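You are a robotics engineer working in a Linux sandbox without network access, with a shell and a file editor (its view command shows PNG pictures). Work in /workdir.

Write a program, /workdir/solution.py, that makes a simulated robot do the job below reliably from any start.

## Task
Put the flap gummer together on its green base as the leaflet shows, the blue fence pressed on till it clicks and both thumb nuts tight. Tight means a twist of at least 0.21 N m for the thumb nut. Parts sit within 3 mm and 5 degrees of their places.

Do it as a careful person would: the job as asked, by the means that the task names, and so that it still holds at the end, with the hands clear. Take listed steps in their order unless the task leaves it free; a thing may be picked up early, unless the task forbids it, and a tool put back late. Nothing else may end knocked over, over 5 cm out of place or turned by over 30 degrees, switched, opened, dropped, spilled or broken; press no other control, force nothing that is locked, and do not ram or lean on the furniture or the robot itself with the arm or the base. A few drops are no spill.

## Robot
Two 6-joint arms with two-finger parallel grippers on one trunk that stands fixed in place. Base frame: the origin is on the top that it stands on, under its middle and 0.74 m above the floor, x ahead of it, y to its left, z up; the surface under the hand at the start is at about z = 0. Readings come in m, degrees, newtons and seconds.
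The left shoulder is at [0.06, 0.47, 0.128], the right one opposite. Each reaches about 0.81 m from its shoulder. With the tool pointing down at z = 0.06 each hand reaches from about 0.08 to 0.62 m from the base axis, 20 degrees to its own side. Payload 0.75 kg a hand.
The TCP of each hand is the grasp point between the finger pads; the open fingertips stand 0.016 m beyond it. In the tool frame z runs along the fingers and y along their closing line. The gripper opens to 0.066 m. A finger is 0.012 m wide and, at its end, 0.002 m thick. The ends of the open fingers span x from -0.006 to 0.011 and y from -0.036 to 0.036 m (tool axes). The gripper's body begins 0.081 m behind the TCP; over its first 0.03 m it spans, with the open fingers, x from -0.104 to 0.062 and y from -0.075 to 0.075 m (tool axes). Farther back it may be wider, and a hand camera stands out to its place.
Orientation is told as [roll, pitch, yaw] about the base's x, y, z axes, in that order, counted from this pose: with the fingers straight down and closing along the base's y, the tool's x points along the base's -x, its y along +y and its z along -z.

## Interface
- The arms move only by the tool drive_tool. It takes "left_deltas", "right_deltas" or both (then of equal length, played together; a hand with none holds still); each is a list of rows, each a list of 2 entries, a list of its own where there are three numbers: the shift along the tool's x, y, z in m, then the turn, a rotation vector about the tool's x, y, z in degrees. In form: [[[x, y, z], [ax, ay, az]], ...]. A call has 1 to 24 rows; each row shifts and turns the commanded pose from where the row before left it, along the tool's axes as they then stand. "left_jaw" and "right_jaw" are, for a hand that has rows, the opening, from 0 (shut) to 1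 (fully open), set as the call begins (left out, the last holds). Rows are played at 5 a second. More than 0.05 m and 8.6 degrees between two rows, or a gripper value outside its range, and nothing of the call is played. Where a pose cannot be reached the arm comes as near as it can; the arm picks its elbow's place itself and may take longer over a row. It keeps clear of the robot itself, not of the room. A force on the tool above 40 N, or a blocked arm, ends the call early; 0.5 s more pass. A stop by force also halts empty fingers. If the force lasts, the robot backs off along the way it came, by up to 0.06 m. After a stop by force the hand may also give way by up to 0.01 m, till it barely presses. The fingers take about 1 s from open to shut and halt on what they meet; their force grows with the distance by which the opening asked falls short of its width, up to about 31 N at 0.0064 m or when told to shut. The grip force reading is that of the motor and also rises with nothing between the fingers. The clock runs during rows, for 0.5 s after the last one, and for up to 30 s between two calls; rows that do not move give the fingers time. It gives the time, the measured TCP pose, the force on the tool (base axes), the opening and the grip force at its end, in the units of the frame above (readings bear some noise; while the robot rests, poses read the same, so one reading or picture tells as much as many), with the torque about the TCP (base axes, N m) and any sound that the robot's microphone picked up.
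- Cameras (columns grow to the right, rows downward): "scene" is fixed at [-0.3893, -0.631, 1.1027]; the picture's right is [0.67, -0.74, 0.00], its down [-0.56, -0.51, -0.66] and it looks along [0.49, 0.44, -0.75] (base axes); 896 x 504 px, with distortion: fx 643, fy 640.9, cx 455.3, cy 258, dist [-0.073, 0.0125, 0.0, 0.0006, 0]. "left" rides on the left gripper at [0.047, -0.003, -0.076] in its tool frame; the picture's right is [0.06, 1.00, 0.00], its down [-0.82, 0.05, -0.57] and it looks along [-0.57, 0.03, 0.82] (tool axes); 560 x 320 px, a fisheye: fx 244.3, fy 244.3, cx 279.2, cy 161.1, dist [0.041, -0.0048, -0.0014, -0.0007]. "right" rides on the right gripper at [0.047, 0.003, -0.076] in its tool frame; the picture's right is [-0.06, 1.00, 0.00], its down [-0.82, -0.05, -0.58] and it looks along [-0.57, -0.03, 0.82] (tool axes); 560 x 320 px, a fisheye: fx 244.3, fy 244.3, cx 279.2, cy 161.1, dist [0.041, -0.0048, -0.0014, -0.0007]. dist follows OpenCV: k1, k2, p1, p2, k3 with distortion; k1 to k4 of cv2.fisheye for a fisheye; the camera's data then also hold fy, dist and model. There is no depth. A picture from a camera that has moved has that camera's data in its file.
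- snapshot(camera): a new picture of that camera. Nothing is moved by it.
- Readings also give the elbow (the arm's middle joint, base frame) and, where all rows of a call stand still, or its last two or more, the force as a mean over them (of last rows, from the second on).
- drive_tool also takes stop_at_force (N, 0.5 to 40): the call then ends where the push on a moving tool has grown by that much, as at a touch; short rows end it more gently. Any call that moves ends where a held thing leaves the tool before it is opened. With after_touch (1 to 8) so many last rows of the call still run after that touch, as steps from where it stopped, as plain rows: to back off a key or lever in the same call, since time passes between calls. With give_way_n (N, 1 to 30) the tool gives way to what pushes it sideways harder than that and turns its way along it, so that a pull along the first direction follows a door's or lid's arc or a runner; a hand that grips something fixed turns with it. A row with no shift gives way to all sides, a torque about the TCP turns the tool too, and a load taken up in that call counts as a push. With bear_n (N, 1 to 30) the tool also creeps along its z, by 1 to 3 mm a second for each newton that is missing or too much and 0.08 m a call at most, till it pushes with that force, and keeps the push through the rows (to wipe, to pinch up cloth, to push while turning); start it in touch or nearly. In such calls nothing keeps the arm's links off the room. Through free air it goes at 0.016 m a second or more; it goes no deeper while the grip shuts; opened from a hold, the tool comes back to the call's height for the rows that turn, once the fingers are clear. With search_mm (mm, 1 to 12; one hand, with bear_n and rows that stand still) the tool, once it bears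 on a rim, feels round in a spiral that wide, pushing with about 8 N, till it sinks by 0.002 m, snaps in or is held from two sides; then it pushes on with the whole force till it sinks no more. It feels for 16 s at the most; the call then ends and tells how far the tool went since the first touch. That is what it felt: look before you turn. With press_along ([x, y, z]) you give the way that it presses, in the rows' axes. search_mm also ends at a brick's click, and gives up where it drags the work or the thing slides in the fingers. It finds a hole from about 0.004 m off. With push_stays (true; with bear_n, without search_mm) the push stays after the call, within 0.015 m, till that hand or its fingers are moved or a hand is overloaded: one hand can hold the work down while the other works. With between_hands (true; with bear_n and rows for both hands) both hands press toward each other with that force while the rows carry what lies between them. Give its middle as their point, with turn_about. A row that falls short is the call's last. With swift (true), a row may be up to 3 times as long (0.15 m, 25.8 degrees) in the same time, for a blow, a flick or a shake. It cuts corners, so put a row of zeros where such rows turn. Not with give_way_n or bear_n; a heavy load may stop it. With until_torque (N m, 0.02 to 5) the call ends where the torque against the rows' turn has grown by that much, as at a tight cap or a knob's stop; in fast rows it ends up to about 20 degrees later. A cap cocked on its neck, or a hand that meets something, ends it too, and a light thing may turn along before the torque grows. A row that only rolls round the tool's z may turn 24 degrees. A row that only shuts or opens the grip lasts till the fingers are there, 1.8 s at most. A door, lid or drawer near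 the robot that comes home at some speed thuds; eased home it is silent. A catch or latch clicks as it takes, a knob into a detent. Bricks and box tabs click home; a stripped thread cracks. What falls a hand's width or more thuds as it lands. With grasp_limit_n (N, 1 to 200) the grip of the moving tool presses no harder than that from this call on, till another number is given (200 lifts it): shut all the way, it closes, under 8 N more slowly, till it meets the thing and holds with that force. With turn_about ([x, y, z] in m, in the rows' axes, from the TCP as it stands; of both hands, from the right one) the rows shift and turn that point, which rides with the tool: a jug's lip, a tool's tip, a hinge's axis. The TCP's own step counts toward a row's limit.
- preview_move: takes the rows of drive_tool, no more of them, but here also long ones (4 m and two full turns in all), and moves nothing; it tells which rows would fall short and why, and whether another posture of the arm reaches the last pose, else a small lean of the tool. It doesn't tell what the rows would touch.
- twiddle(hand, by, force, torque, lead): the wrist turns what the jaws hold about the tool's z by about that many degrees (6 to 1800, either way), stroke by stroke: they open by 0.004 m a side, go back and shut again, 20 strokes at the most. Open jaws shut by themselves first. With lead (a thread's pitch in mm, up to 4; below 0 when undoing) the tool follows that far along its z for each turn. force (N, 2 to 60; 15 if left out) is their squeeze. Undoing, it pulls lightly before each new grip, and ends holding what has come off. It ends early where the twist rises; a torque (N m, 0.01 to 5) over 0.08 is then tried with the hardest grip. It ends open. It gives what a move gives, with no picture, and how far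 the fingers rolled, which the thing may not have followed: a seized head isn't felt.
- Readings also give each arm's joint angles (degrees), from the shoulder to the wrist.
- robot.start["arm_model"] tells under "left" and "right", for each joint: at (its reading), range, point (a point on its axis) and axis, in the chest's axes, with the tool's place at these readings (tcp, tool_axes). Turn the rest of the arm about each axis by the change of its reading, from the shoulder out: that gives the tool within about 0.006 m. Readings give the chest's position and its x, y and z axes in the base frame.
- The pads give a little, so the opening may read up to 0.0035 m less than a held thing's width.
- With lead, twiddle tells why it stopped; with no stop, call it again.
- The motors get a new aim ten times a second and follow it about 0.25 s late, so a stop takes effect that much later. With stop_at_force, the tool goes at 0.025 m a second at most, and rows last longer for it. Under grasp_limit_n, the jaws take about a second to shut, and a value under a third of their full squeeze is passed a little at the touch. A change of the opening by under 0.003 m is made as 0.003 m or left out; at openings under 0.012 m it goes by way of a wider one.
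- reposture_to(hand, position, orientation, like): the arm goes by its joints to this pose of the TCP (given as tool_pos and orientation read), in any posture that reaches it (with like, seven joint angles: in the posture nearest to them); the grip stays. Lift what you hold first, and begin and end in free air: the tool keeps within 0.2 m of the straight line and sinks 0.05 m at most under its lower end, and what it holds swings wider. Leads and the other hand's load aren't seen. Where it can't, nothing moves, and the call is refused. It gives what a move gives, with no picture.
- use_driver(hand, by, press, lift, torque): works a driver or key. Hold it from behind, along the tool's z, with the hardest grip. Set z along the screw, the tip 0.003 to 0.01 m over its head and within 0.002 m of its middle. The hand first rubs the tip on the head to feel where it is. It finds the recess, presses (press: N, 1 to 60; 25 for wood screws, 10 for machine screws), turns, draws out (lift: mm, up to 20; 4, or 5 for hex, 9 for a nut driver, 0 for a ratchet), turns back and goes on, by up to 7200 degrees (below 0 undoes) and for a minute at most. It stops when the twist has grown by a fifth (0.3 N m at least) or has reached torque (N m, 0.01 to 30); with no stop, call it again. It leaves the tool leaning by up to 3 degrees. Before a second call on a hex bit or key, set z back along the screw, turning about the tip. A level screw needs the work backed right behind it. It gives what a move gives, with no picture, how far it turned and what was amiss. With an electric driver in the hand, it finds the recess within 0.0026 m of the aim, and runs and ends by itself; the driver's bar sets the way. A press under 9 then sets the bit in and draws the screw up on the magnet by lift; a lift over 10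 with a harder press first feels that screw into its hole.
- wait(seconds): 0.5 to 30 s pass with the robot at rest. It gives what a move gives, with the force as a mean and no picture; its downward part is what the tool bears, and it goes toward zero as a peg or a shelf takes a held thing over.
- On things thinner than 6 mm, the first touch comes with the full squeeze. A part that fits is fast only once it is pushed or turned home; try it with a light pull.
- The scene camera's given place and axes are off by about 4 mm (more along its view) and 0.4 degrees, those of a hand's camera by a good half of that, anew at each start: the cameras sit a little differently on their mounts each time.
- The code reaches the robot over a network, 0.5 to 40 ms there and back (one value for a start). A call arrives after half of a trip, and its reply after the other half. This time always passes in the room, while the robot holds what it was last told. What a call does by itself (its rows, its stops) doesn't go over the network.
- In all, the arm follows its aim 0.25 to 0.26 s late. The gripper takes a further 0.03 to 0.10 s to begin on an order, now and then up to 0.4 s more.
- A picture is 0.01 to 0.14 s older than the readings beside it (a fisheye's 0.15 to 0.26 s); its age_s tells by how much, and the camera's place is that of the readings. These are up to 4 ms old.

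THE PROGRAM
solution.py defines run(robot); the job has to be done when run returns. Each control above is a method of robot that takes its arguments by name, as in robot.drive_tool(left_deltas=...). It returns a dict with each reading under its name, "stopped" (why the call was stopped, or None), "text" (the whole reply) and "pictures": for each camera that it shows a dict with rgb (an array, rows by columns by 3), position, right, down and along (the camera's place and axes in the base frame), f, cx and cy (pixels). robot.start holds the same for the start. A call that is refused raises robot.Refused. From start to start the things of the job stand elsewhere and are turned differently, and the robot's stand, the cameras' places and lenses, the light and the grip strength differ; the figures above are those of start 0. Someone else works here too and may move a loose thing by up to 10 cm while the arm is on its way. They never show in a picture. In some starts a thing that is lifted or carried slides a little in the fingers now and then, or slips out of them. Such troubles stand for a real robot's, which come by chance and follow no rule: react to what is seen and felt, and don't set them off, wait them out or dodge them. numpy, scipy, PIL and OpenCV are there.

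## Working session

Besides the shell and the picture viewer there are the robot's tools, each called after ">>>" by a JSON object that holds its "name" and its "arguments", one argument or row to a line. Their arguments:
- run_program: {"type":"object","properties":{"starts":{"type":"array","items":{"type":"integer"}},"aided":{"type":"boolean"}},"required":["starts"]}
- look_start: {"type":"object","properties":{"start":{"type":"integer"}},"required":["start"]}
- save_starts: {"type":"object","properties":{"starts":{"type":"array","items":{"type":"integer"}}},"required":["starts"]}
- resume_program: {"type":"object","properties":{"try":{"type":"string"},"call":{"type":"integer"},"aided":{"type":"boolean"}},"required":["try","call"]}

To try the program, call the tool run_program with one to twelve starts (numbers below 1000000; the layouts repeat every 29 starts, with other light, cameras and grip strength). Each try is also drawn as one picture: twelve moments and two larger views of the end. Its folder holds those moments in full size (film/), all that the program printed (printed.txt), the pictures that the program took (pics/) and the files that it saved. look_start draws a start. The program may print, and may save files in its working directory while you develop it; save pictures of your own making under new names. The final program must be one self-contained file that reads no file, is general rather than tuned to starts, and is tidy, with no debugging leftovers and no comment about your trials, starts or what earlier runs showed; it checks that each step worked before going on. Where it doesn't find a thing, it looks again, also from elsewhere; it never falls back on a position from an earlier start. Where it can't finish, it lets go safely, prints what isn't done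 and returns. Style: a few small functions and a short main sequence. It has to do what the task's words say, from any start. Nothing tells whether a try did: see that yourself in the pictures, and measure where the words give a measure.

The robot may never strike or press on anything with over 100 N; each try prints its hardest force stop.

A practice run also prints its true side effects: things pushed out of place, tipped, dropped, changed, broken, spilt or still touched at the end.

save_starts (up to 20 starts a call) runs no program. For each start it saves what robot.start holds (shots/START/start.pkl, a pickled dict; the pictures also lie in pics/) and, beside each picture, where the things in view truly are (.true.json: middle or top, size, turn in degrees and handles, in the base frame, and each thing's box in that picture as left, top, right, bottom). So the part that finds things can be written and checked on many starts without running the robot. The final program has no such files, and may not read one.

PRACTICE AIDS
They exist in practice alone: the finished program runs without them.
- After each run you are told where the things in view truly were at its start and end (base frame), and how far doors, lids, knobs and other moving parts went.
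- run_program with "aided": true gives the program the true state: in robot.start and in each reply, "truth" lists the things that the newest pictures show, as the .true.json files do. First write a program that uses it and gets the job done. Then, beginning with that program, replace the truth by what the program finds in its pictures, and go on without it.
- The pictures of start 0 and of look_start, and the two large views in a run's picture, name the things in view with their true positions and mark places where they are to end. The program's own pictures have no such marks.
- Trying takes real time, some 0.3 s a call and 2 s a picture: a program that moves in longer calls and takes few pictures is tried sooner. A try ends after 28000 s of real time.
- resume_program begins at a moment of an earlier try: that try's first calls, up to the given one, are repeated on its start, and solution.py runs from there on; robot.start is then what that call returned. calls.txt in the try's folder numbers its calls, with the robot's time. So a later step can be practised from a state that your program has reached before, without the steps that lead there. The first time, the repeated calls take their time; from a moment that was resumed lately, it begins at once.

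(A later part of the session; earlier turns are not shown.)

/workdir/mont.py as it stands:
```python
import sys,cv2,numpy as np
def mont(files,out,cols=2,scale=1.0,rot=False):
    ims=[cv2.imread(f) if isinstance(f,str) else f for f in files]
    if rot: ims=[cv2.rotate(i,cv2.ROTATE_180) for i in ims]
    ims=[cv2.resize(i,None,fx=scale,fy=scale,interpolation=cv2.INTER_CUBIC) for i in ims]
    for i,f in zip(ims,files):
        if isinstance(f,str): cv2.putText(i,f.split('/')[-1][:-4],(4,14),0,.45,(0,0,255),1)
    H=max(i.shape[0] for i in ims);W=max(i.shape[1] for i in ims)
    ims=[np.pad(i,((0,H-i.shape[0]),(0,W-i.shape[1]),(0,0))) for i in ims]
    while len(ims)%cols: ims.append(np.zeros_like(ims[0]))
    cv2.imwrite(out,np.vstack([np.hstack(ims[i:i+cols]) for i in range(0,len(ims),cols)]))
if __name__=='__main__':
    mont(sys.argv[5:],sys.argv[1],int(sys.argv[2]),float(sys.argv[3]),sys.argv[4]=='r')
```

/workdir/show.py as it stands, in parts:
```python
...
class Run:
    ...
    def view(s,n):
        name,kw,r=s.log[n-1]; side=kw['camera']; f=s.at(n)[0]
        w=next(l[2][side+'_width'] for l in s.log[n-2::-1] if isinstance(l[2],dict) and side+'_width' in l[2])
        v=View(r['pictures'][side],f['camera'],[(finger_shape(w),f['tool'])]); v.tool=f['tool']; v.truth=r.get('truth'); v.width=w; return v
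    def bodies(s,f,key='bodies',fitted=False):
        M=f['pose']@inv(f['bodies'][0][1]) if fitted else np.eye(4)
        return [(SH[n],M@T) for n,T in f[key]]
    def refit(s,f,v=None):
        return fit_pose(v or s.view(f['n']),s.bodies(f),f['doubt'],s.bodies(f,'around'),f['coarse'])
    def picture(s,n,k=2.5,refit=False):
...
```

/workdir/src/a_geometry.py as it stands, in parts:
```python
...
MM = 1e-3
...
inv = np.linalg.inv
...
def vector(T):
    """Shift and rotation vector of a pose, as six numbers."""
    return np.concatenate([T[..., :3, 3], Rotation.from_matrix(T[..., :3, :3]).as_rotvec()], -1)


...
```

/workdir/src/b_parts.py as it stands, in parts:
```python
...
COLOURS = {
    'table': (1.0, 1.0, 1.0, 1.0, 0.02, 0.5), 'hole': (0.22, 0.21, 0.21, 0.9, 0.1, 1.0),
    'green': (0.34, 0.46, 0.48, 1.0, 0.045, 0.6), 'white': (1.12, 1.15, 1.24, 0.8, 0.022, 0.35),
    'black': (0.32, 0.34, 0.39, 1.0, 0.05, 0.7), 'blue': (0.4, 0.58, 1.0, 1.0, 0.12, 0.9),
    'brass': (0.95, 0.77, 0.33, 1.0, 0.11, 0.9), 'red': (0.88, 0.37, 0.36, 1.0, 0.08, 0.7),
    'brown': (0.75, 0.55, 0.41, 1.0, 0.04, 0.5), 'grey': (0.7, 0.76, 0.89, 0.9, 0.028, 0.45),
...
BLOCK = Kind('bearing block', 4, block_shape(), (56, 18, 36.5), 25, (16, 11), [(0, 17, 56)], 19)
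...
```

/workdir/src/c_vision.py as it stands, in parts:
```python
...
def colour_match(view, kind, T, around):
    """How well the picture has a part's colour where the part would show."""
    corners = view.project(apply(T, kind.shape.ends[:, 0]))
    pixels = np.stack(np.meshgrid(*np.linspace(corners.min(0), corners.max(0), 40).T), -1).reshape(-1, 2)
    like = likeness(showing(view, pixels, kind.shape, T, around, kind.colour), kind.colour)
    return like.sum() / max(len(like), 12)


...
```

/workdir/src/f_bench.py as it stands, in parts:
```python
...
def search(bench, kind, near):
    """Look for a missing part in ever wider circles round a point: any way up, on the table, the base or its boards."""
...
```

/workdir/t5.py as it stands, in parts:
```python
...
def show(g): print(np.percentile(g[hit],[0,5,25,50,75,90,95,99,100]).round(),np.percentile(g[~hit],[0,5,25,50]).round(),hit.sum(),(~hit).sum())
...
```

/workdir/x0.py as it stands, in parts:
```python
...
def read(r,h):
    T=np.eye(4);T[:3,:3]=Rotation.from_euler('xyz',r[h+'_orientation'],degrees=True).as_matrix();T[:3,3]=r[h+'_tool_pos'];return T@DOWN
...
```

View /workdir/v/a.png

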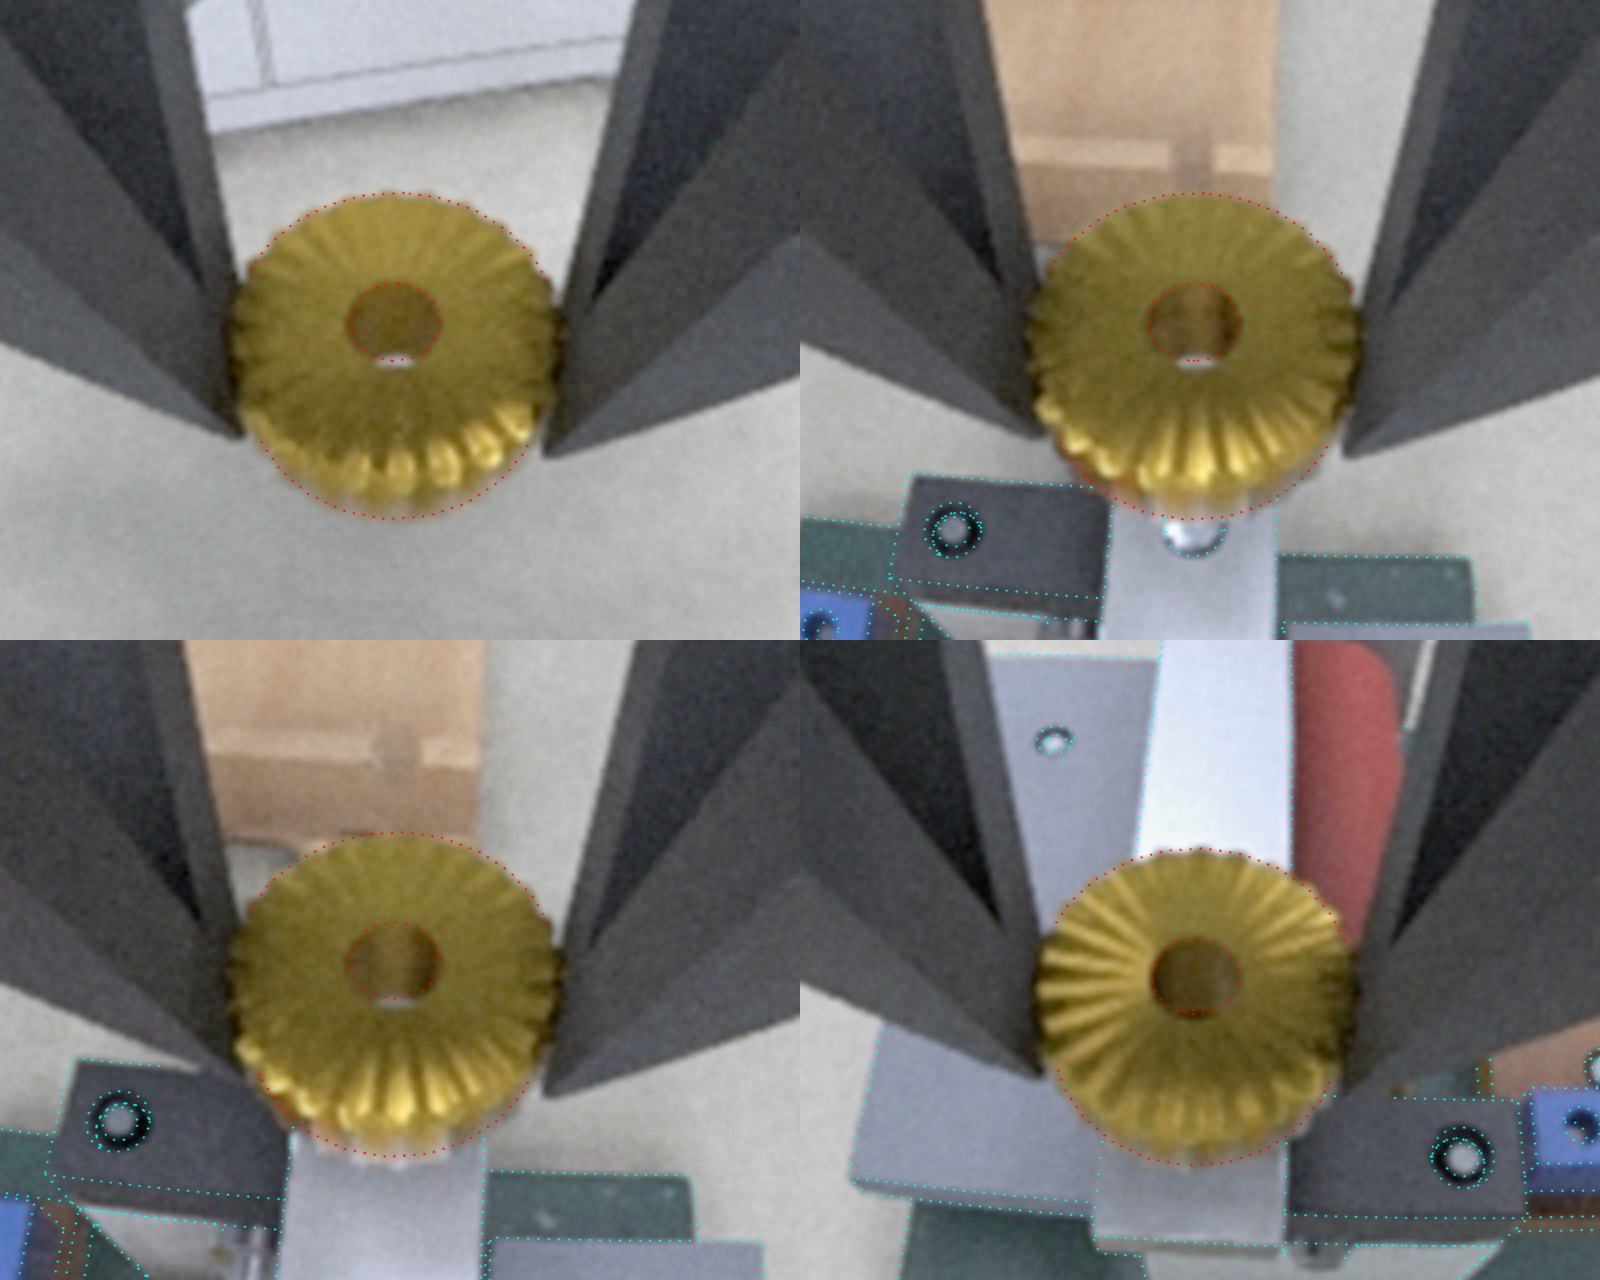

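```bash
cd /workdir && cat > tnut2.py <<'E'
import sys,pickle,glob,re,numpy as np,os
rows=[]
for d in sorted(glob.glob('runs/0[3-5]*')):
    if not os.path.exists(d+'/printed.txt'): continue
    txt=open(d+'/printed.txt').read().split('\n')
    i=0
    while i<len(txt):
        l=txt[i]
        if 'MOVE thumb nut' in l and ' seat ' in l:
            side=l.split()[4]; j=i+1; seg=[]
            while j<len(txt) and 'MOVE' not in txt[j]: seg.append(txt[j]); j+=1
            op=[k for k,s in enumerate(seg) if 'opened' in s]
            br=re.findall(r'\[(.*?)\]',l); br=[[float(x) for x in b.replace('|','').split()] for b in br]
            b0=[s for s in txt if ' base [' in s]
            if op and len(br)==3 and b0:
                by=float(b0[0].split('[')[1].split()[1])
                yaw=br[2][5]+(180 if abs(br[0][5])>90 else 0)
                s=np.sign(br[2][1]-by)
                out=s*np.sin(np.radians(yaw))
                last=[s for s in seg[:op[0]] if 'lowered' in s or 'caught' in s or 'dipped' in s]
                bs=[s for s in seg[:op[0]] if '    base ' in s]
                if last and bs:
                    v=[float(x) for x in re.search(r'\[(.*?)\|',last[-1]).group(1).split()]
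                    flip=-1 if abs(br[0][5])>90 else 1
                    first=[float(x) for x in re.search(r'\[(.*?)\|',last[0]).group(1).split()]
                    c=[s for s in seg if 'caught' in s]
                    rows.append((out,int(bs[-1].split()[3]),v[0]*flip,v[1]*flip,v[2],len(c),side=='left',s,yaw))
                    if c: print(d,[s.strip()[4:75] for s in last[:5]])
            i=j
        else: i+=1
R=np.array(rows)
for lo,hi in ((-1.1,-.7),(-.7,-.2),(-.2,.2),(.2,.7),(.7,1.1)):
    S=R[(R[:,0]>=lo)&(R[:,0]<hi)]
    if len(S): print(lo,hi,len(S),S[:,1:6].mean(0).round(2),S[:,1:6].std(0).round(2))
E
python tnut2.py | cut -c1-420
```

```text
runs/032_start34 ['  dipped [-0.7 -0.7 -1.3 | 0.3 -0.7 0.3] F [-2.6, 6.1, 6.5]', '   lowered -1 [-0.9 -0.9 9.9 | -0.6 1.1 -0.1] F [1.8, -3.4, 6.8]', '   lowered -4 [-1.3 -0.9 9.4 | -1.0 1.1 -0.1] F [-0.9, 1.8, 15.7]', '  caught 0 [0.8 0.4 -0.6 | -0.9 0.5 -0.0] F [1.7, -2.0, 1.7]', '   lowered -3 [0.8 0.5 -0.7 | -0.1 0.1 -0.1] F [-6.1, 8.5, 3.1]']
runs/032_start37 ['  dipped [-0.3 -0.5 -5.3 | 1.3 -1.1 -0.1] F [-0.6, 0.6, -0.2]', '   lowered -1 [-0.4 -0.6 1.5 | -0.2 0.2 0.1] F [4.1, -3.9, 1.9]', '   lowered -4 [-0.4 -0.6 1.3 | -0.2 0.4 0.2] F [-0.1, -0.2, 12.0]', '  caught 0 [-0.7 -0.4 0.2 | 0.8 3.2 -2.8] F [1.3, -2.1, 9.1]']
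runs/034_start44 ['  dipped [-0.6 -1.0 -1.1 | 0.1 -0.6 0.3] F [-3.5, 5.0, 5.4]', '   lowered -1 [-0.6 -1.0 10.2 | -1.2 1.1 0.1] F [0.2, -0.5, 12.3]', '  caught 0 [0.0 0.2 0.4 | -1.2 1.5 -0.0] F [0.4, 0.8, -1.8]', '   lowered -2 [0.2 0.3 0.1 | -0.1 0.1 -0.0] F [-4.3, 6.0, -0.1]', '   lowered -5 [0.2 0.3 0.1 | -0.1 0.1 -0.0] F [-0.3, 1.5, 11.0]']
runs/034_start44 ['  dipped [1.1 0.5 -2.0 | -0.6 0.6 0.3] F [-1.5, 2.9, 4.3]', '   lowered -1 [1.2 0.3 9.3 | 0.6 -0.8 -0.1] F [3.9, -7.1, 5.3]', '   lowered -4 [2.4 0.3 7.6 | 0.5 -1.4 -0.0] F [-0.7, -2.0, 12.7]', '  caught 0 [1.7 -0.2 1.4 | 0.5 -1.5 0.4] F [0.1, -0.4, 0.0]', '   lowered -1 [1.5 -0.2 1.4 | 0.0 -0.4 0.1] F [-3.4, 4.7, -0.7]']
runs/037_start60 ['  dipped [-0.9 -0.6 -1.4 | 0.8 -0.2 -0.0] F [-6.3, 4.4, 10.3]', '  caught 0 [0.8 0.3 0.4 | 0.3 -0.3 0.2] F [0.8, -0.3, 1.7]', '   lowered -2 [0.8 0.4 0.4 | 0.3 -0.3 0.2] F [0.3, 0.9, 9.6]']
runs/037_start62 ['  dipped [-0.8 -0.5 -1.3 | 0.6 -0.3 -0.2] F [-0.7, 1.3, 5.5]', '   lowered -1 [-0.7 -0.5 9.8 | -0.6 1.1 -0.2] F [3.2, -3.5, 8.7]', '  caught 0 [0.5 0.5 0.2 | -1.2 1.6 -0.1] F [1.0, -1.0, 6.7]', '   lowered -2 [0.6 0.6 -0.0 | -0.0 0.1 -0.0] F [-5.5, 6.5, 1.1]', '   lowered -5 [0.6 0.6 -0.0 | -0.0 0.1 -0.0] F [0.0, -0.2, 11.5]']
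runs/037_start69 ['  dipped [1.7 -1.1 -0.6 | 0.1 -0.0 -0.3] F [0.1, 0.1, 5.8]', '   lowered -1 [2.1 -1.1 10.4 | -1.0 -1.3 -0.0] F [4.8, 8.4, 6.7]', '   lowered -4 [2.4 -1.2 10.2 | -0.8 -1.7 -0.1] F [0.9, 1.7, 12.0]', '  caught 0 [0.3 0.3 0.5 | -0.4 -1.1 0.1] F [-1.3, -1.9, -4.0]', '   lowered -2 [0.2 0.1 0.6 | -0.2 -0.2 0.1] F [-4.1, -7.0, -1.2]']
runs/038_start80 ['  dipped [-1.0 -0.3 -0.7 | 0.1 -0.1 0.0] F [-2.4, 3.8, 3.8]', '   lowered -1 [-0.9 -0.2 10.4 | -0.9 1.2 0.1] F [1.2, -3.1, 7.6]', '  caught 0 [0.7 -0.7 0.5 | -0.4 1.1 -0.0] F [0.7, 0.0, 1.9]', '   lowered -2 [0.8 -0.8 0.5 | -0.1 0.1 -0.0] F [-5.1, 8.4, -0.6]', '   lowered -4 [0.8 -0.8 0.5 | -0.1 0.1 0.2] F [-0.1, 4.0, 8.2]']
runs/043_start79 ['  dipped [-0.2 -0.3 -1.6 | 0.6 -0.4 0.2] F [-3.8, 5.0, 4.1]', '   lowered -1 [-0.0 0.1 9.3 | -0.5 0.8 -0.0] F [1.7, -2.4, 8.2]', '  caught 0 [0.7 0.6 0.1 | -0.9 0.9 -0.3] F [2.1, -2.4, 3.8]', '   lowered -2 [0.5 0.6 0.0 | -0.2 0.0 -0.0] F [-5.2, 6.9, 0.8]', '   lowered -5 [0.6 0.7 0.0 | 0.0 0.1 -0.1] F [-0.8, -0.4, 12.3]']
runs/043_start79 ['  dipped [0.1 -1.2 -1.4 | -0.2 0.8 0.1] F [-2.9, -4.8, 2.6]', '   lowered -1 [0.5 -1.2 9.6 | -0.8 -0.9 -0.1] F [4.6, 6.4, 6.5]', '   lowered -4 [0.6 -1.4 9.4 | -0.7 -1.1 0.1] F [-0.6, -1.4, 12.9]', '  caught 0 [1.0 0.8 -0.4 | -0.6 -1.5 0.7] F [-2.4, -3.6, -4.5]', '   lowered -3 [1.1 0.5 -0.2 | 0.1 -0.2 0.2] F [-5.7, -8.5, 0.2]']
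runs/050_start116 ['  dipped [-0.1 -0.9 -0.7 | 0.3 -0.6 0.1] F [-3.9, 6.0, 5.4]', '   lowered -1 [-0.6 -1.1 10.6 | -0.9 1.1 -0.0] F [4.0, -2.8, 8.4]', '  caught 0 [0.1 0.3 0.7 | -1.3 2.0 0.1] F [1.4, -2.3, 4.6]', '   lowered -2 [0.3 0.5 0.7 | -0.1 0.4 0.0] F [-5.6, 8.2, -0.6]', '   lowered -4 [0.2 0.5 0.6 | -0.1 0.3 0.1] F [-1.2, 2.0, 11.4]']
runs/050_start118 ['  dipped [-0.4 -0.7 -2.3 | 0.9 -0.7 0.1] F [-3.4, 2.2, 5.4]', '   lowered -1 [-0.4 -0.9 8.7 | -1.0 0.7 0.1] F [0.4, -1.9, 10.1]', '  caught 0 [0.3 0.3 -1.0 | -1.7 0.7 0.0] F [-1.2, 0.7, -0.7]', '   lowered -3 [0.3 0.6 -1.3 | -0.4 0.3 -0.0] F [-6.7, 3.5, 3.6]', '   lowered -6 [0.4 0.6 -1.3 | -0.3 0.3 -0.0] F [-4.6, 3.3, 11.2]']
runs/050_start119 ['  dipped [-0.2 -0.1 -3.6 | 0.5 -0.3 0.1] F [-1.7, 2.7, 2.7]', '   lowered -1 [-0.4 -0.2 7.4 | -0.5 0.7 0.3] F [1.6, -2.9, 5.3]', '   lowered -4 [-2.2 -1.0 5.8 | -0.8 1.2 0.2] F [-0.6, -0.4, 11.0]', '  caught 0 [-3.8 0.0 -1.1 | -0.7 -0.2 0.5] F [1.6, -0.5, 8.4]']
runs/050_start119 ['  dipped [0.3 -1.4 0.8 | 0.3 -0.9 0.1] F [-3.5, 5.3, 7.8]', '  caught 0 [4.0 0.2 2.8 | 0.7 -1.7 0.5] F [0.0, 1.3, 2.2]', '   lowered -1 [3.9 0.1 2.6 | -0.4 -0.4 -0.0] F [2.0, 1.0, 4.3]', '   lowered -4 [3.9 0.0 2.5 | -0.3 -0.3 -0.0] F [-4.0, 9.1, 9.7]', '  caught 1 [3.9 0.5 2.6 | -1.4 1.5 1.1] F [-0.1, -0.1, 7.9]']
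runs/050_start121 ['  dipped [0.2 0.0 -3.9 | 0.7 -1.8 -0.2] F [-0.4, 2.4, 0.8]', '   lowered -1 [0.3 -0.3 1.9 | -0.3 0.5 -0.1] F [3.2, -4.5, 2.6]', '   lowered -4 [0.4 -0.4 1.9 | -0.4 0.6 -0.0] F [-1.3, 2.3, 8.1]', '  caught 0 [0.2 -0.4 1.0 | -0.6 0.6 0.3] F [-0.2, 2.6, 3.8]', '   lowered -2 [0.2 -0.3 0.9 | -0.3 0.0 -0.0] F [-3.2, 5.3, 0.1]']
-1.1 -0.7 35 [4.8e+02 1.5e-01 1.7e-01 1.4e-01 1.7e-01] [54.14  0.96  0.39  0.82  0.56]
0.7 1.1 49 [ 2.9265e+02  2.0000e-02  4.0000e-02 -7.0000e-02  2.2000e-01] [34.65  0.86  0.52  0.57  0.42]
```

```bash
cd /workdir && cut -c1-200 runs/050_start120/printed.txt | sed -n 1,200p | grep -v trim | awk '/MOVE bearing block/{f=1} f' | head -70; grep -n "bearing block\|base \[" runs/050_start120/printed.txt | head -6; python - <<'E'
import sys; sys.argv=['x']
exec(open('/workdir/show.py').read().split("if __name__")[0])
R=Run('050_start119')
for f in R.fits:
    if 700<f['n']<822 and f['bodies'][0][0]=='thumb nut' and f['share']>.6: print(f['n'],f['who'],'%.2f'%f['share'],f['count'],(f['pose'][:3,3]*1e3).round())
E
```

```text
 141 MOVE bearing block left score -2.2 seat grip [5.8 0.0 41.0 | -20.4 -0.0 178.8] from [156.0 28.6 0.0 | 0.0 0.0 9.8] to [310.3 122.2 12.0 | 0.0 0.0 -0.0]
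 144    follow 0.88 0.74 157 [2.3 0.7 -2.3 | -0.1 -0.3 0.1]
 146    follow 0.50 0.39 115 [-1.5 0.9 2.4 | -0.1 -0.2 0.0]
 148    follow 0.52 0.14 134 [1.6 -0.3 -1.3 | 0.2 -0.1 0.2]
 148    follow 0.53 0.14 134 [1.6 -0.3 -1.3 | 0.1 -0.1 0.2]
the bearing block is not where it was
 155 MOVE bearing block left score -2.0 seat grip [5.8 0.0 41.0 | -20.4 -0.0 178.8] from [156.9 29.7 0.0 | 0.0 0.0 9.6] to [310.3 122.2 12.0 | 0.0 0.0 -0.0]
 159    attitudes [0.64, 0.0, 0.0]
 160    follow 0.76 0.75 138 [0.6 -0.4 -1.1 | 0.0 0.0 0.5]
 162    follow 0.68 0.42 143 [0.5 0.3 -0.8 | -0.0 -0.0 -0.0]
 164    follow 0.38 0.12 93 [-2.1 0.4 -1.5 | 0.0 0.1 -0.2]
 164    follow 0.37 0.12 92 [-2.1 0.4 -1.6 | 0.0 0.1 -0.3]
the bearing block is not where it was
 171 MOVE bearing block left score -2.3 seat grip [5.8 0.0 41.0 | -20.4 -0.0 178.8] from [154.9 29.1 0.9 | 0.0 0.0 9.6] to [310.3 122.2 12.0 | 0.0 0.0 -0.0]
 175    attitudes [0.72, 0.0, 0.0]
 176    follow 0.89 0.74 159 [2.9 -0.0 -3.2 | -0.0 -0.1 0.4]
 178    follow 0.59 0.41 129 [0.1 0.3 0.6 | -0.0 0.0 0.0]
 180    follow 0.44 0.11 115 [-0.9 0.4 -3.0 | -0.1 -0.5 -0.2]
 180    follow 0.44 0.11 116 [-1.0 0.4 -3.1 | -0.0 -0.5 -0.3]
the bearing block is not where it was
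 186 MOVE bearing block left score -2.0 seat grip [5.8 0.0 41.0 | -20.4 -0.0 178.8] from [156.6 30.1 0.0 | 0.0 0.0 10.3] to [310.3 122.2 12.0 | 0.0 0.0 -0.0]
 189    attitudes [0.75, 0.0, 0.0]
 190    follow 0.91 0.74 165 [1.3 -0.8 -2.2 | 0.0 -0.2 -0.3]
 192    follow 0.51 0.36 118 [-1.5 0.3 3.4 | -0.1 -0.2 0.2]
 194    follow 0.52 0.14 133 [1.4 0.3 -2.4 | -0.0 -0.1 -0.1]
 194    follow 0.52 0.14 131 [1.5 0.3 -2.4 | -0.0 -0.1 -0.1]
the bearing block is not where it was
 200 MOVE bearing block left score -1.9 seat grip [5.8 0.0 41.0 | -20.4 -0.0 178.8] from [157.6 29.7 0.0 | 0.0 0.0 9.6] to [310.3 122.2 12.0 | 0.0 0.0 -0.0]
 203    attitudes [0.62, 0.0, 0.0]
 204    follow 0.69 0.75 139 [-1.0 -0.3 1.4 | -0.0 -0.0 0.2]
 206    follow 0.69 0.46 145 [1.1 0.4 -3.0 | 0.0 -0.0 0.2]
 208    follow 0.39 0.12 94 [-1.6 0.2 -1.9 | -0.1 -0.1 -0.4]
 208    follow 0.40 0.12 96 [-1.6 0.2 -2.0 | -0.1 -0.1 -0.4]
the bearing block is not where it was
 214 MOVE bearing block left score -2.3 seat grip [5.8 0.0 41.0 | -20.4 -0.0 178.8] from [155.3 28.7 -0.0 | 0.0 0.0 9.9] to [310.3 122.2 12.0 | 0.0 0.0 -0.0]
 217    attitudes [0.76, 0.0, 0.0]
 218    follow 0.76 0.74 143 [2.7 1.1 -1.7 | -0.0 0.1 -0.0]
 220    follow 0.56 0.36 129 [-1.0 -0.5 2.8 | -0.0 0.0 0.5]
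 222    follow 0.50 0.14 127 [1.2 0.3 -2.4 | 0.0 -0.1 -0.3]
 222    follow 0.50 0.14 126 [1.2 0.3 -2.4 | 0.0 -0.1 -0.3]
the bearing block is not where it was
giving up on the bearing block; not done: fill bearing block, fill bearing block, fill gumming roller, fill feed board, fill delivery board, fill paper fence, fill bearing block, fill bearing block, f
                                                                                                                                                                                                        
1:  86 base [310.7 49.2 0.0 | 0.0 0.0 -0.1]
10:  86 bearing block [420.5 -239.9 0.3 | 0.0 0.0 53.6]
11:  86 bearing block [155.8 -245.6 0.0 | 0.0 0.0 155.6]
12:  86 bearing block [156.0 28.6 0.0 | 0.0 0.0 9.8]
13:  86 bearing block [324.0 -253.4 0.0 | 0.0 0.0 102.2]
57: 141 MOVE bearing block left score -2.2 seat grip [5.8 0.0 41.0 | -20.4 -0.0 178.8] from [156.0 28.6 0.0 | 0.0 0.0 9.8] to [310.3 122.2 12.0 | 0.0 0.0 -0.0]
723 ['fit_part', 'fit_either_way'] 0.72 17 [455. 156.   0.]
801 ['fit_part', 'fit_either_way'] 0.71 14 [380.  71.  63.]
811 ['fit_part', 'fit_either_way'] 0.66 11 [300.  81.  62.]
817 ['fit_part', 'fit_either_way'] 0.66 15 [456. 155.   0.]
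```

```bash
cd /workdir && python - <<'E'
import sys; sys.argv=['x']
exec(open('/workdir/show.py').read().split("if __name__")[0])
R=Run('050_start120'); ims=[R.picture(n,1.6) for n in (144,146,148,164)]
R=Run('050_start119'); ims+=[R.picture(n,1.6) for n in (723,801)]
mont(ims,'/workdir/v/a.png',2)
E
python - <<'E'
import glob,re,numpy as np
rows=[]
for f in glob.glob('/workdir/runs/0[345]*/printed.txt'):
    kind=None;k=0
    for l in open(f):
        if 'MOVE' in l: kind=' '.join(l.split()[2:4]);k=0
        elif '  follow' in l:
            p=l.split(); rows.append((kind,k,float(p[2]),float(p[3]),int(p[4]),f[14:27])); k+=1
for kind in sorted(set(r[0] for r in rows)):
    for k in range(3):
        S=np.array([r[2:5] for r in rows if r[0]==kind and r[1]==k])
        if len(S)>5: print(kind,k,len(S),'share',np.percentile(S[:,0],[2,5,10,50]).round(2),'colour',np.percentile(S[:,1],[2,5,10,50]).round(2),'count',np.percentile(S[:,2],[2,5,50]))
E
```

```text
Traceback (most recent call last):
  File "<stdin>", line 9, in <module>
TypeError: '<' not supported between instances of 'NoneType' and 'str'
```

View /workdir/v/a.png

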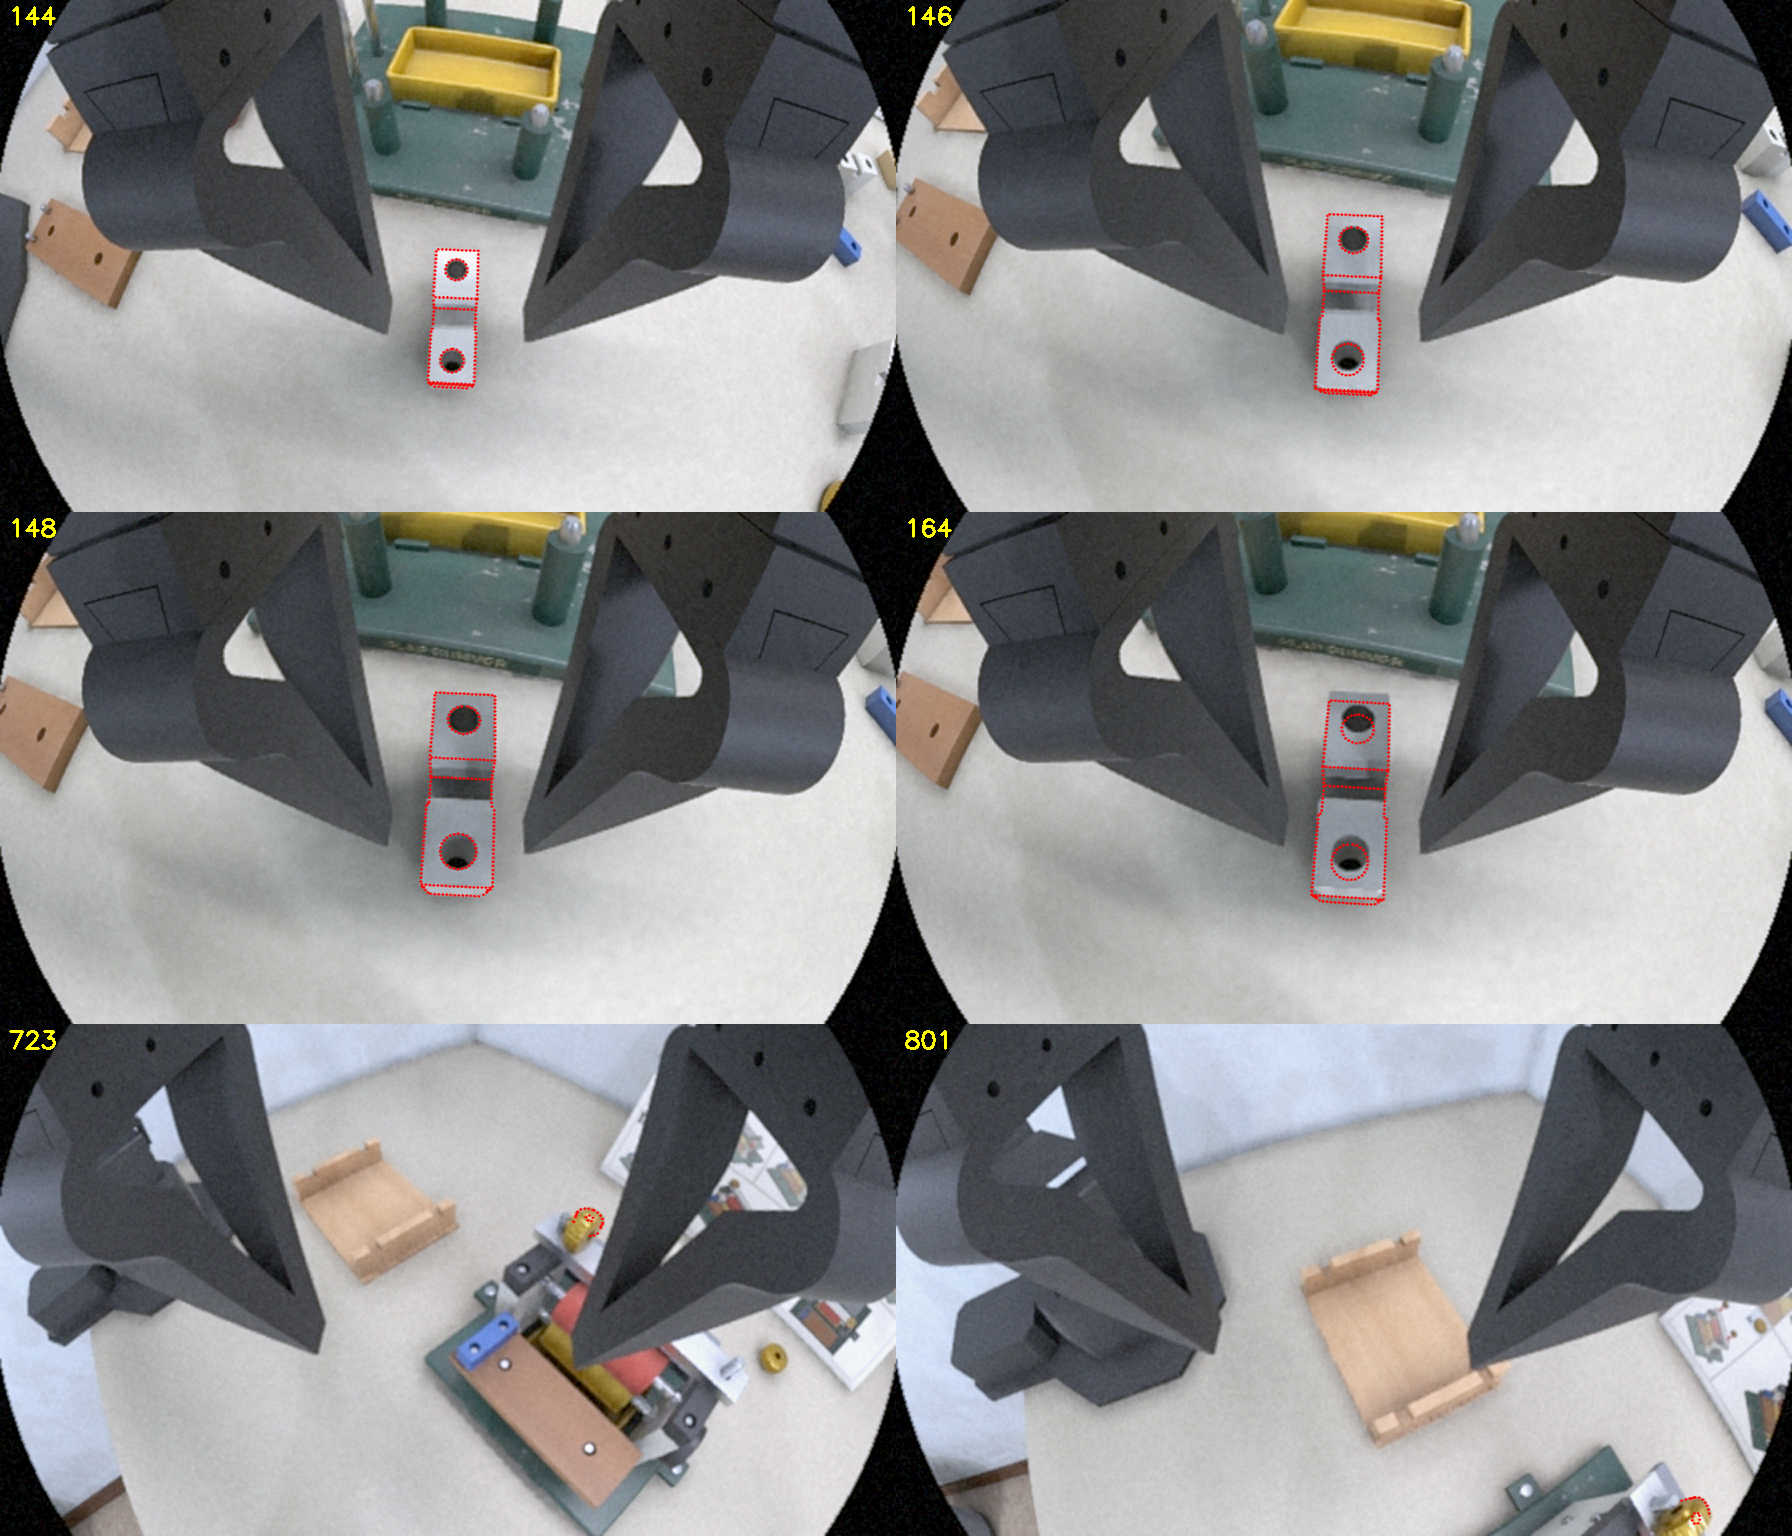

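```bash
cd /workdir && python - <<'E'
import glob,re,numpy as np
rows=[];lost=[]
for f in sorted(glob.glob('/workdir/runs/0[345]*/printed.txt')):
    kind='?';k=0;prev=''
    for l in open(f):
        if 'MOVE' in l: kind=' '.join(l.split()[2:4]);k=0
        elif '  follow' in l:
            p=l.split(); rows.append((kind,k,float(p[2]),float(p[3]),int(p[4]),f[14:27])); k+=1
        elif 'not where' in l and 'follow' in prev: lost.append((f[14:27],kind,k,prev.strip()[:70]))
        prev=l
for kind in sorted(set(r[0] for r in rows)):
    for k in range(3):
        S=np.array([r[2:5] for r in rows if r[0]==kind and r[1]==k])
        if len(S)>15: print(kind,k,len(S),'share',np.percentile(S[:,0],[2,5,10,50]).round(2),'colour',np.percentile(S[:,1],[2,5,10,50]).round(2))
for l in lost: print(*l)
E
```

```text
bearing block 0 271 share [0.71 0.72 0.74 0.82] colour [0.48 0.6  0.67 0.8 ]
bearing block 1 271 share [0.6  0.68 0.72 0.84] colour [0.33 0.38 0.47 0.75]
bearing block 2 271 share [0.52 0.58 0.63 0.77] colour [0.15 0.2  0.33 0.59]
bearing cap 0 130 share [0.75 0.79 0.82 0.94] colour [0.79 0.83 0.84 0.91]
bearing cap 1 130 share [0.01 0.65 0.74 0.89] colour [0.12 0.62 0.76 0.87]
bearing cap 2 130 share [0.04 0.67 0.71 0.85] colour [0.14 0.53 0.63 0.82]
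delivery board 0 50 share [0.99 0.99 1.   1.  ] colour [0.93 0.93 0.94 0.96]
delivery board 1 50 share [0.96 0.96 0.98 1.  ] colour [0.83 0.84 0.87 0.93]
delivery board 2 50 share [0.96 0.96 0.96 1.  ] colour [0.73 0.75 0.8  0.88]
feed board 0 62 share [0.13 0.63 0.73 0.88] colour [0.26 0.61 0.66 0.84]
feed board 1 60 share [0.02 0.59 0.66 0.85] colour [0.21 0.58 0.65 0.82]
feed board 2 58 share [0.6  0.67 0.73 0.84] colour [0.49 0.54 0.56 0.78]
gumming roller 0 60 share [0.8  0.81 0.82 0.9 ] colour [0.79 0.86 0.88 0.95]
gumming roller 1 58 share [0.69 0.72 0.73 0.88] colour [0.66 0.78 0.82 0.89]
gumming roller 2 58 share [0.6  0.64 0.7  0.87] colour [0.59 0.71 0.75 0.84]
paper fence 0 108 share [0.87 0.9  0.93 0.99] colour [0.8  0.88 0.9  0.95]
paper fence 1 108 share [0.12 0.89 0.91 0.99] colour [0.15 0.69 0.76 0.9 ]
paper fence 2 106 share [0.87 0.88 0.89 0.98] colour [0.58 0.63 0.69 0.83]
paste pan 0 62 share [0.84 0.93 1.   1.  ] colour [0.74 0.76 0.78 0.84]
paste pan 1 62 share [0.04 0.77 0.97 1.  ] colour [0.15 0.61 0.7  0.8 ]
paste pan 2 62 share [0.11 0.75 0.87 1.  ] colour [0.18 0.54 0.63 0.76]
rubber roller 0 66 share [0.24 0.7  0.77 0.95] colour [0.57 0.79 0.82 0.9 ]
rubber roller 1 66 share [0.28 0.71 0.8  0.97] colour [0.59 0.67 0.69 0.83]
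rubber roller 2 64 share [0.7  0.77 0.8  0.96] colour [0.59 0.6  0.63 0.78]
thumb nut 0 153 share [0.56 0.71 0.76 0.81] colour [0.67 0.77 0.8  0.89]
thumb nut 1 153 share [0.02 0.62 0.66 0.73] colour [0.08 0.65 0.73 0.85]
thumb nut 2 148 share [0.6  0.62 0.63 0.7 ] colour [0.52 0.62 0.68 0.81]
tie bar 0 59 share [0.39 0.48 1.   1.  ] colour [0.36 0.38 0.73 0.92]
tie bar 1 59 share [0.6  0.65 0.76 1.  ] colour [0.29 0.37 0.62 0.85]
tie bar 2 59 share [0.31 0.65 0.77 1.  ] colour [0.17 0.25 0.52 0.81]
032_start49/p thumb nut 3 641    follow 0.00 0.06 0 [-3.3 5.1 0.4 | -0.0 -0.0 0.0]
034_start40/p paste pan 3 93    follow 0.52 0.44 71 [-28.1 16.0 -0.5 | -0.2 0.2 0.9]
034_start40/p bearing block 4 406    follow 0.64 0.17 187 [-0.1 -0.4 0.4 | -0.1 0.1 -0.1]
034_start40/p bearing block 4 419    follow 0.63 0.18 187 [0.7 -0.0 0.9 | -0.2 -0.4 0.0]
034_start40/p bearing block 4 432    follow 0.63 0.17 190 [-0.1 0.0 0.2 | -0.2 0.1 0.2]
034_start40/p bearing block 4 445    follow 0.62 0.17 181 [0.2 -0.2 0.1 | 0.1 0.2 0.1]
034_start40/p bearing block 4 458    follow 0.64 0.20 189 [0.7 0.3 0.4 | 0.2 -0.3 0.1]
034_start40/p bearing block 4 477    follow 0.63 0.18 186 [0.5 0.3 0.4 | 0.1 -0.1 -0.0]
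034_start46/p paste pan 3 89    follow 0.00 0.05 0 [0.3 -2.6 1.5 | 0.0 -0.0 -0.5]
034_start47/p thumb nut 2 710    follow 0.95 0.90 38 [-0.0 0.2 -3.2 | -0.1 -0.2 -0.6]
034_start47/p thumb nut 2 724    follow 0.95 0.90 38 [0.4 1.3 -2.9 | -0.0 -0.3 -0.6]
037_start59/p paste pan 3 94    follow 0.00 0.11 0 [-0.1 1.7 -0.4 | -0.0 -0.0 -0.2]
037_start60/p bearing cap 3 422    follow 0.03 0.10 5 [0.4 -25.8 -2.0 | -0.0 -0.0 -1.2]
037_start64/p rubber roller 2 442    follow 0.07 0.48 21 [-1.8 5.6 0.5 | 0.1 -0.1 -1.3]
037_start67/p feed board 2 281    follow 0.00 0.14 0 [0.6 13.3 1.6 | -0.0 0.0 -0.7]
038_start70/p feed board 3 254    follow 0.00 0.01 0 [-5.5 3.0 -1.7 | -0.0 0.1 1.0]
038_start71/p paper fence 2 295    follow 0.00 0.08 0 [-1.5 -17.5 2.4 | 0.0 -0.0 -0.5]
038_start72/p rubber roller 2 512    follow 0.10 0.56 25 [11.3 9.7 -3.9 | 0.0 0.1 6.9]
038_start80/p paper fence 2 313    follow 0.00 0.07 0 [0.8 -0.5 -0.0 | 0.0 0.0 0.0]
043_start79/p feed board 2 228    follow 0.11 0.60 67 [-12.6 -36.2 -5.1 | -0.0 -0.1 -2.1]
043_start87/p bearing cap 3 558    follow 0.04 0.15 4 [32.3 -28.9 -5.2 | 0.1 0.1 0.6]
043_start91/p tie bar 4 613    follow 0.52 0.30 84 [8.1 -4.7 -4.8 | 0.0 0.0 -0.1]
043_start93/p tie bar 3 569    follow 0.02 0.15 4 [-0.8 8.3 2.3 | -0.0 -0.0 -16.2]
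047_start92/p tie bar 5 613    follow 0.63 0.28 154 [0.1 0.2 1.5 | 0.0 0.0 0.0]
047_start92/p tie bar 4 633    follow 0.61 0.22 161 [9.1 -0.4 3.0 | 0.0 -0.1 -0.1]
050_start116/ bearing cap 3 565    follow 0.01 0.12 1 [-7.7 1.4 4.5 | -0.0 -0.0 -1.9]
050_start117/ paper fence 3 301    follow 0.00 0.08 2 [11.1 20.2 0.6 | -0.0 0.0 1.4]
050_start119/ bearing cap 3 497    follow 0.01 0.13 1 [-0.4 2.3 -6.7 | 0.0 0.0 -1.5]
050_start119/ thumb nut 2 727    follow 0.00 0.06 0 [-1.1 -3.1 0.5 | 0.0 0.0 0.0]
050_start119/ thumb nut 2 805    follow 0.00 0.02 0 [-17.5 -1.5 2.6 | -0.0 -0.0 -0.0]
050_start119/ thumb nut 2 821    follow 0.00 0.06 0 [-2.4 -4.9 -0.3 | 0.0 -0.0 0.0]
050_start120/ bearing block 4 148    follow 0.53 0.14 134 [1.6 -0.3 -1.3 | 0.1 -0.1 0.2]
050_start120/ bearing block 4 164    follow 0.37 0.12 92 [-2.1 0.4 -1.6 | 0.0 0.1 -0.3]
050_start120/ bearing block 4 180    follow 0.44 0.11 116 [-1.0 0.4 -3.1 | -0.0 -0.5 -0.3]
050_start120/ bearing block 4 194    follow 0.52 0.14 131 [1.5 0.3 -2.4 | -0.0 -0.1 -0.1]
050_start120/ bearing block 4 208    follow 0.40 0.12 96 [-1.6 0.2 -2.0 | -0.1 -0.1 -0.4]
050_start120/ bearing block 4 222    follow 0.50 0.14 126 [1.2 0.3 -2.4 | 0.0 -0.1 -0.3]
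050_start121/ bearing cap 3 504    follow 0.42 0.56 72 [-5.5 35.3 -3.9 | -0.6 -0.0 -0.3]
```

```bash
cd /workdir && cat > tsure.py <<'E'
import sys; args=sys.argv[1:]; sys.argv=['x']
exec(open('/workdir/show.py').read().split("if __name__")[0])
import dev
base=COLOURS['white']; out=[]
for run in args:
    R=Run(run)
    for f in R.fits:
        if f['bodies'][0][0]=='bearing block' and f['n'] and ('follow' in f['who'] or f['who'][0]=='check_hold') and (f['coarse'] or f['who'][0]=='check_hold') and not (f['coarse'] and f['who'][0]=='check_hold'):
            v=R.view(f['n']); row=[]
            for sure in (0.8,0.5,0.35):
                COLOURS['white']=base[:3]+(sure,)+base[4:]
                g=R.refit(f,v); row.append((g.share,*(vector(inv(f['pose'])@g.pose)[:3]/MM)))
            COLOURS['white']=base
            c=colour_match(v,BLOCK,f['pose'],R.bodies(f,'around'))
            out.append((f['who'][0]=='check_hold',c,*np.ravel(row)))
            if c<.3: print(run,f['n'],f['who'][0],'%.2f'%c,np.round(row,2).tolist())
O=np.array(out)
for h in (0,1):
  for lo,hi in ((0,.3),(.3,.5),(.5,1)):
    S=O[(O[:,0]==h)&(O[:,1]>=lo)&(O[:,1]<hi)]
    if len(S): print('held' if h else 'follow',lo,len(S),'share',S[:,2::4].mean(0).round(2),'rms',np.sqrt((S[:,[7,8,9,11,12,13]]**2).mean(0)).round(2))
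E
python tsure.py 050_start120 050_start111 050_start112 050_start116 050_start119 050_start121 034_start40
```

```text
050_start120 148 fit_part 0.14 [[0.52, 0.0, -0.0, 0.0], [0.53, -0.02, -0.02, -0.03], [0.92, 0.03, -0.02, -0.1]]
050_start120 148 fit_part 0.14 [[0.53, -0.0, -0.0, -0.0], [0.54, -0.01, -0.02, -0.02], [0.92, 0.04, -0.03, -0.09]]
050_start120 164 fit_part 0.12 [[0.38, 0.0, 0.0, 0.0], [0.53, 2.16, -0.06, 1.96], [0.9, 2.21, 0.01, 1.93]]
050_start120 164 fit_part 0.12 [[0.37, 0.0, 0.0, 0.0], [0.53, 2.17, -0.01, 1.98], [0.9, 2.24, 0.06, 1.92]]
050_start120 180 fit_part 0.11 [[0.44, -0.0, -0.0, 0.0], [0.49, 1.32, -0.07, 3.06], [0.85, 1.38, -0.11, 2.89]]
050_start120 180 fit_part 0.11 [[0.44, 0.0, -0.0, -0.0], [0.49, 1.36, -0.05, 3.12], [0.86, 1.43, -0.09, 2.92]]
050_start120 194 fit_part 0.14 [[0.52, 0.0, -0.0, 0.0], [0.54, -0.04, 0.01, 0.03], [0.91, 0.03, 0.01, -0.07]]
050_start120 194 fit_part 0.14 [[0.52, 0.0, 0.0, 0.0], [0.54, -0.03, -0.01, 0.03], [0.92, 0.01, 0.0, -0.07]]
050_start120 208 fit_part 0.12 [[0.39, -0.0, 0.0, -0.0], [0.51, 2.03, 0.05, 2.09], [0.89, 2.05, 0.07, 2.08]]
050_start120 208 fit_part 0.12 [[0.4, 0.0, -0.0, 0.0], [0.51, 2.06, 0.06, 2.15], [0.89, 2.07, 0.08, 2.14]]
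050_start120 222 fit_part 0.14 [[0.5, -0.0, 0.0, -0.0], [0.51, -0.03, -0.0, -0.02], [0.9, 0.02, 0.01, -0.06]]
050_start120 222 fit_part 0.14 [[0.5, 0.0, 0.0, 0.0], [0.51, -0.03, 0.0, 0.01], [0.9, 0.02, 0.02, -0.03]]
050_start111 436 check_hold 0.28 [[0.52, 0.0, 0.0, 0.0], [0.59, -0.03, -0.01, -0.07], [0.89, -0.03, 0.02, -0.13]]
050_start111 438 check_hold 0.26 [[0.52, 0.0, -0.0, -0.0], [0.61, -0.01, -0.02, -0.02], [0.89, -0.04, -0.0, -0.1]]
050_start119 178 check_hold 0.26 [[0.5, 0.0, 0.0, 0.0], [0.52, -0.0, -0.02, -0.08], [0.85, -0.03, -0.05, -0.22]]
050_start119 438 check_hold 0.28 [[0.63, -0.0, 0.0, 0.0], [0.64, 0.0, -0.01, -0.02], [0.86, -0.07, -0.01, -0.16]]
050_start119 441 check_hold 0.28 [[0.57, 0.0, 0.0, 0.0], [0.62, -0.03, -0.03, -0.03], [0.91, -0.03, -0.01, -0.02]]
050_start119 443 check_hold 0.26 [[0.57, 0.0, 0.0, 0.0], [0.63, -0.01, -0.02, -0.01], [0.88, -0.02, 0.01, -0.01]]
050_start121 407 fit_part 0.24 [[0.82, 0.0, -0.0, 0.0], [0.85, -0.04, 0.02, 0.01], [0.88, -0.06, 0.04, 0.03]]
034_start40 180 check_hold 0.27 [[0.51, 0.0, -0.0, -0.0], [0.53, 0.16, -0.02, 0.04], [0.74, 0.21, -0.1, 0.09]]
034_start40 390 check_hold 0.26 [[0.45, 0.0, -0.0, -0.0], [0.42, -0.08, 0.02, 0.15], [0.59, -0.06, 0.05, 0.11]]
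034_start40 406 fit_part 0.16 [[0.64, 0.0, 0.0, -0.0], [0.64, -0.03, -0.0, -0.04], [0.77, -0.1, 0.02, -0.1]]
034_start40 406 fit_part 0.16 [[0.64, 0.0, -0.0, 0.0], [0.64, -0.03, -0.0, -0.02], [0.77, -0.11, 0.03, -0.09]]
034_start40 419 fit_part 0.17 [[0.64, 0.0, 0.0, -0.0], [0.65, -0.0, 0.03, -0.08], [0.81, 0.07, 0.04, -0.16]]
034_start40 419 fit_part 0.17 [[0.64, 0.0, -0.0, 0.0], [0.65, -0.01, 0.03, -0.07], [0.81, 0.07, 0.04, -0.14]]
034_start40 432 fit_part 0.16 [[0.63, 0.0, -0.0, -0.0], [0.64, 0.04, 0.02, -0.03], [0.81, 0.11, 0.05, -0.07]]
034_start40 432 fit_part 0.16 [[0.63, 0.0, 0.0, 0.0], [0.64, 0.04, 0.02, -0.03], [0.81, 0.11, 0.06, -0.06]]
034_start40 445 fit_part 0.16 [[0.62, 0.0, -0.0, -0.0], [0.63, 0.04, -0.02, -0.01], [0.8, 0.14, -0.02, -0.03]]
034_start40 445 fit_part 0.16 [[0.62, -0.0, 0.0, 0.0], [0.63, 0.03, -0.03, 0.0], [0.81, 0.14, -0.03, -0.02]]
034_start40 458 fit_part 0.18 [[0.64, 0.0, 0.0, -0.0], [0.65, 0.02, -0.05, -0.1], [0.79, 0.11, -0.09, -0.21]]
034_start40 458 fit_part 0.18 [[0.64, 0.0, -0.0, -0.01], [0.65, 0.03, -0.05, -0.1], [0.79, 0.12, -0.1, -0.21]]
034_start40 477 fit_part 0.17 [[0.63, 0.0, 0.0, 0.01], [0.64, 0.01, -0.03, -0.02], [0.76, 0.09, -0.04, -0.04]]
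034_start40 477 fit_part 0.17 [[0.63, 0.0, -0.0, 0.0], [0.64, 0.0, -0.03, -0.03], [0.77, 0.08, -0.04, -0.05]]
follow 0 25 share [0.56 0.59 0.85] rms [0.92 0.03 1.2  0.95 0.05 1.16]
follow 0.3 22 share [0.72 0.73 0.86] rms [0.03 0.02 0.06 0.28 0.04 0.58]
follow 0.5 47 share [0.83 0.83 0.89] rms [0.09 0.02 0.08 0.21 0.06 0.3 ]
held 0 8 share [0.53 0.57 0.83] rms [0.07 0.02 0.07 0.08 0.04 0.12]
held 0.3 51 share [0.64 0.66 0.85] rms [0.06 0.02 0.05 0.07 0.05 0.12]
held 0.5 19 share [0.62 0.64 0.82] rms [0.03 0.02 0.11 0.12 0.06 0.6 ]
```

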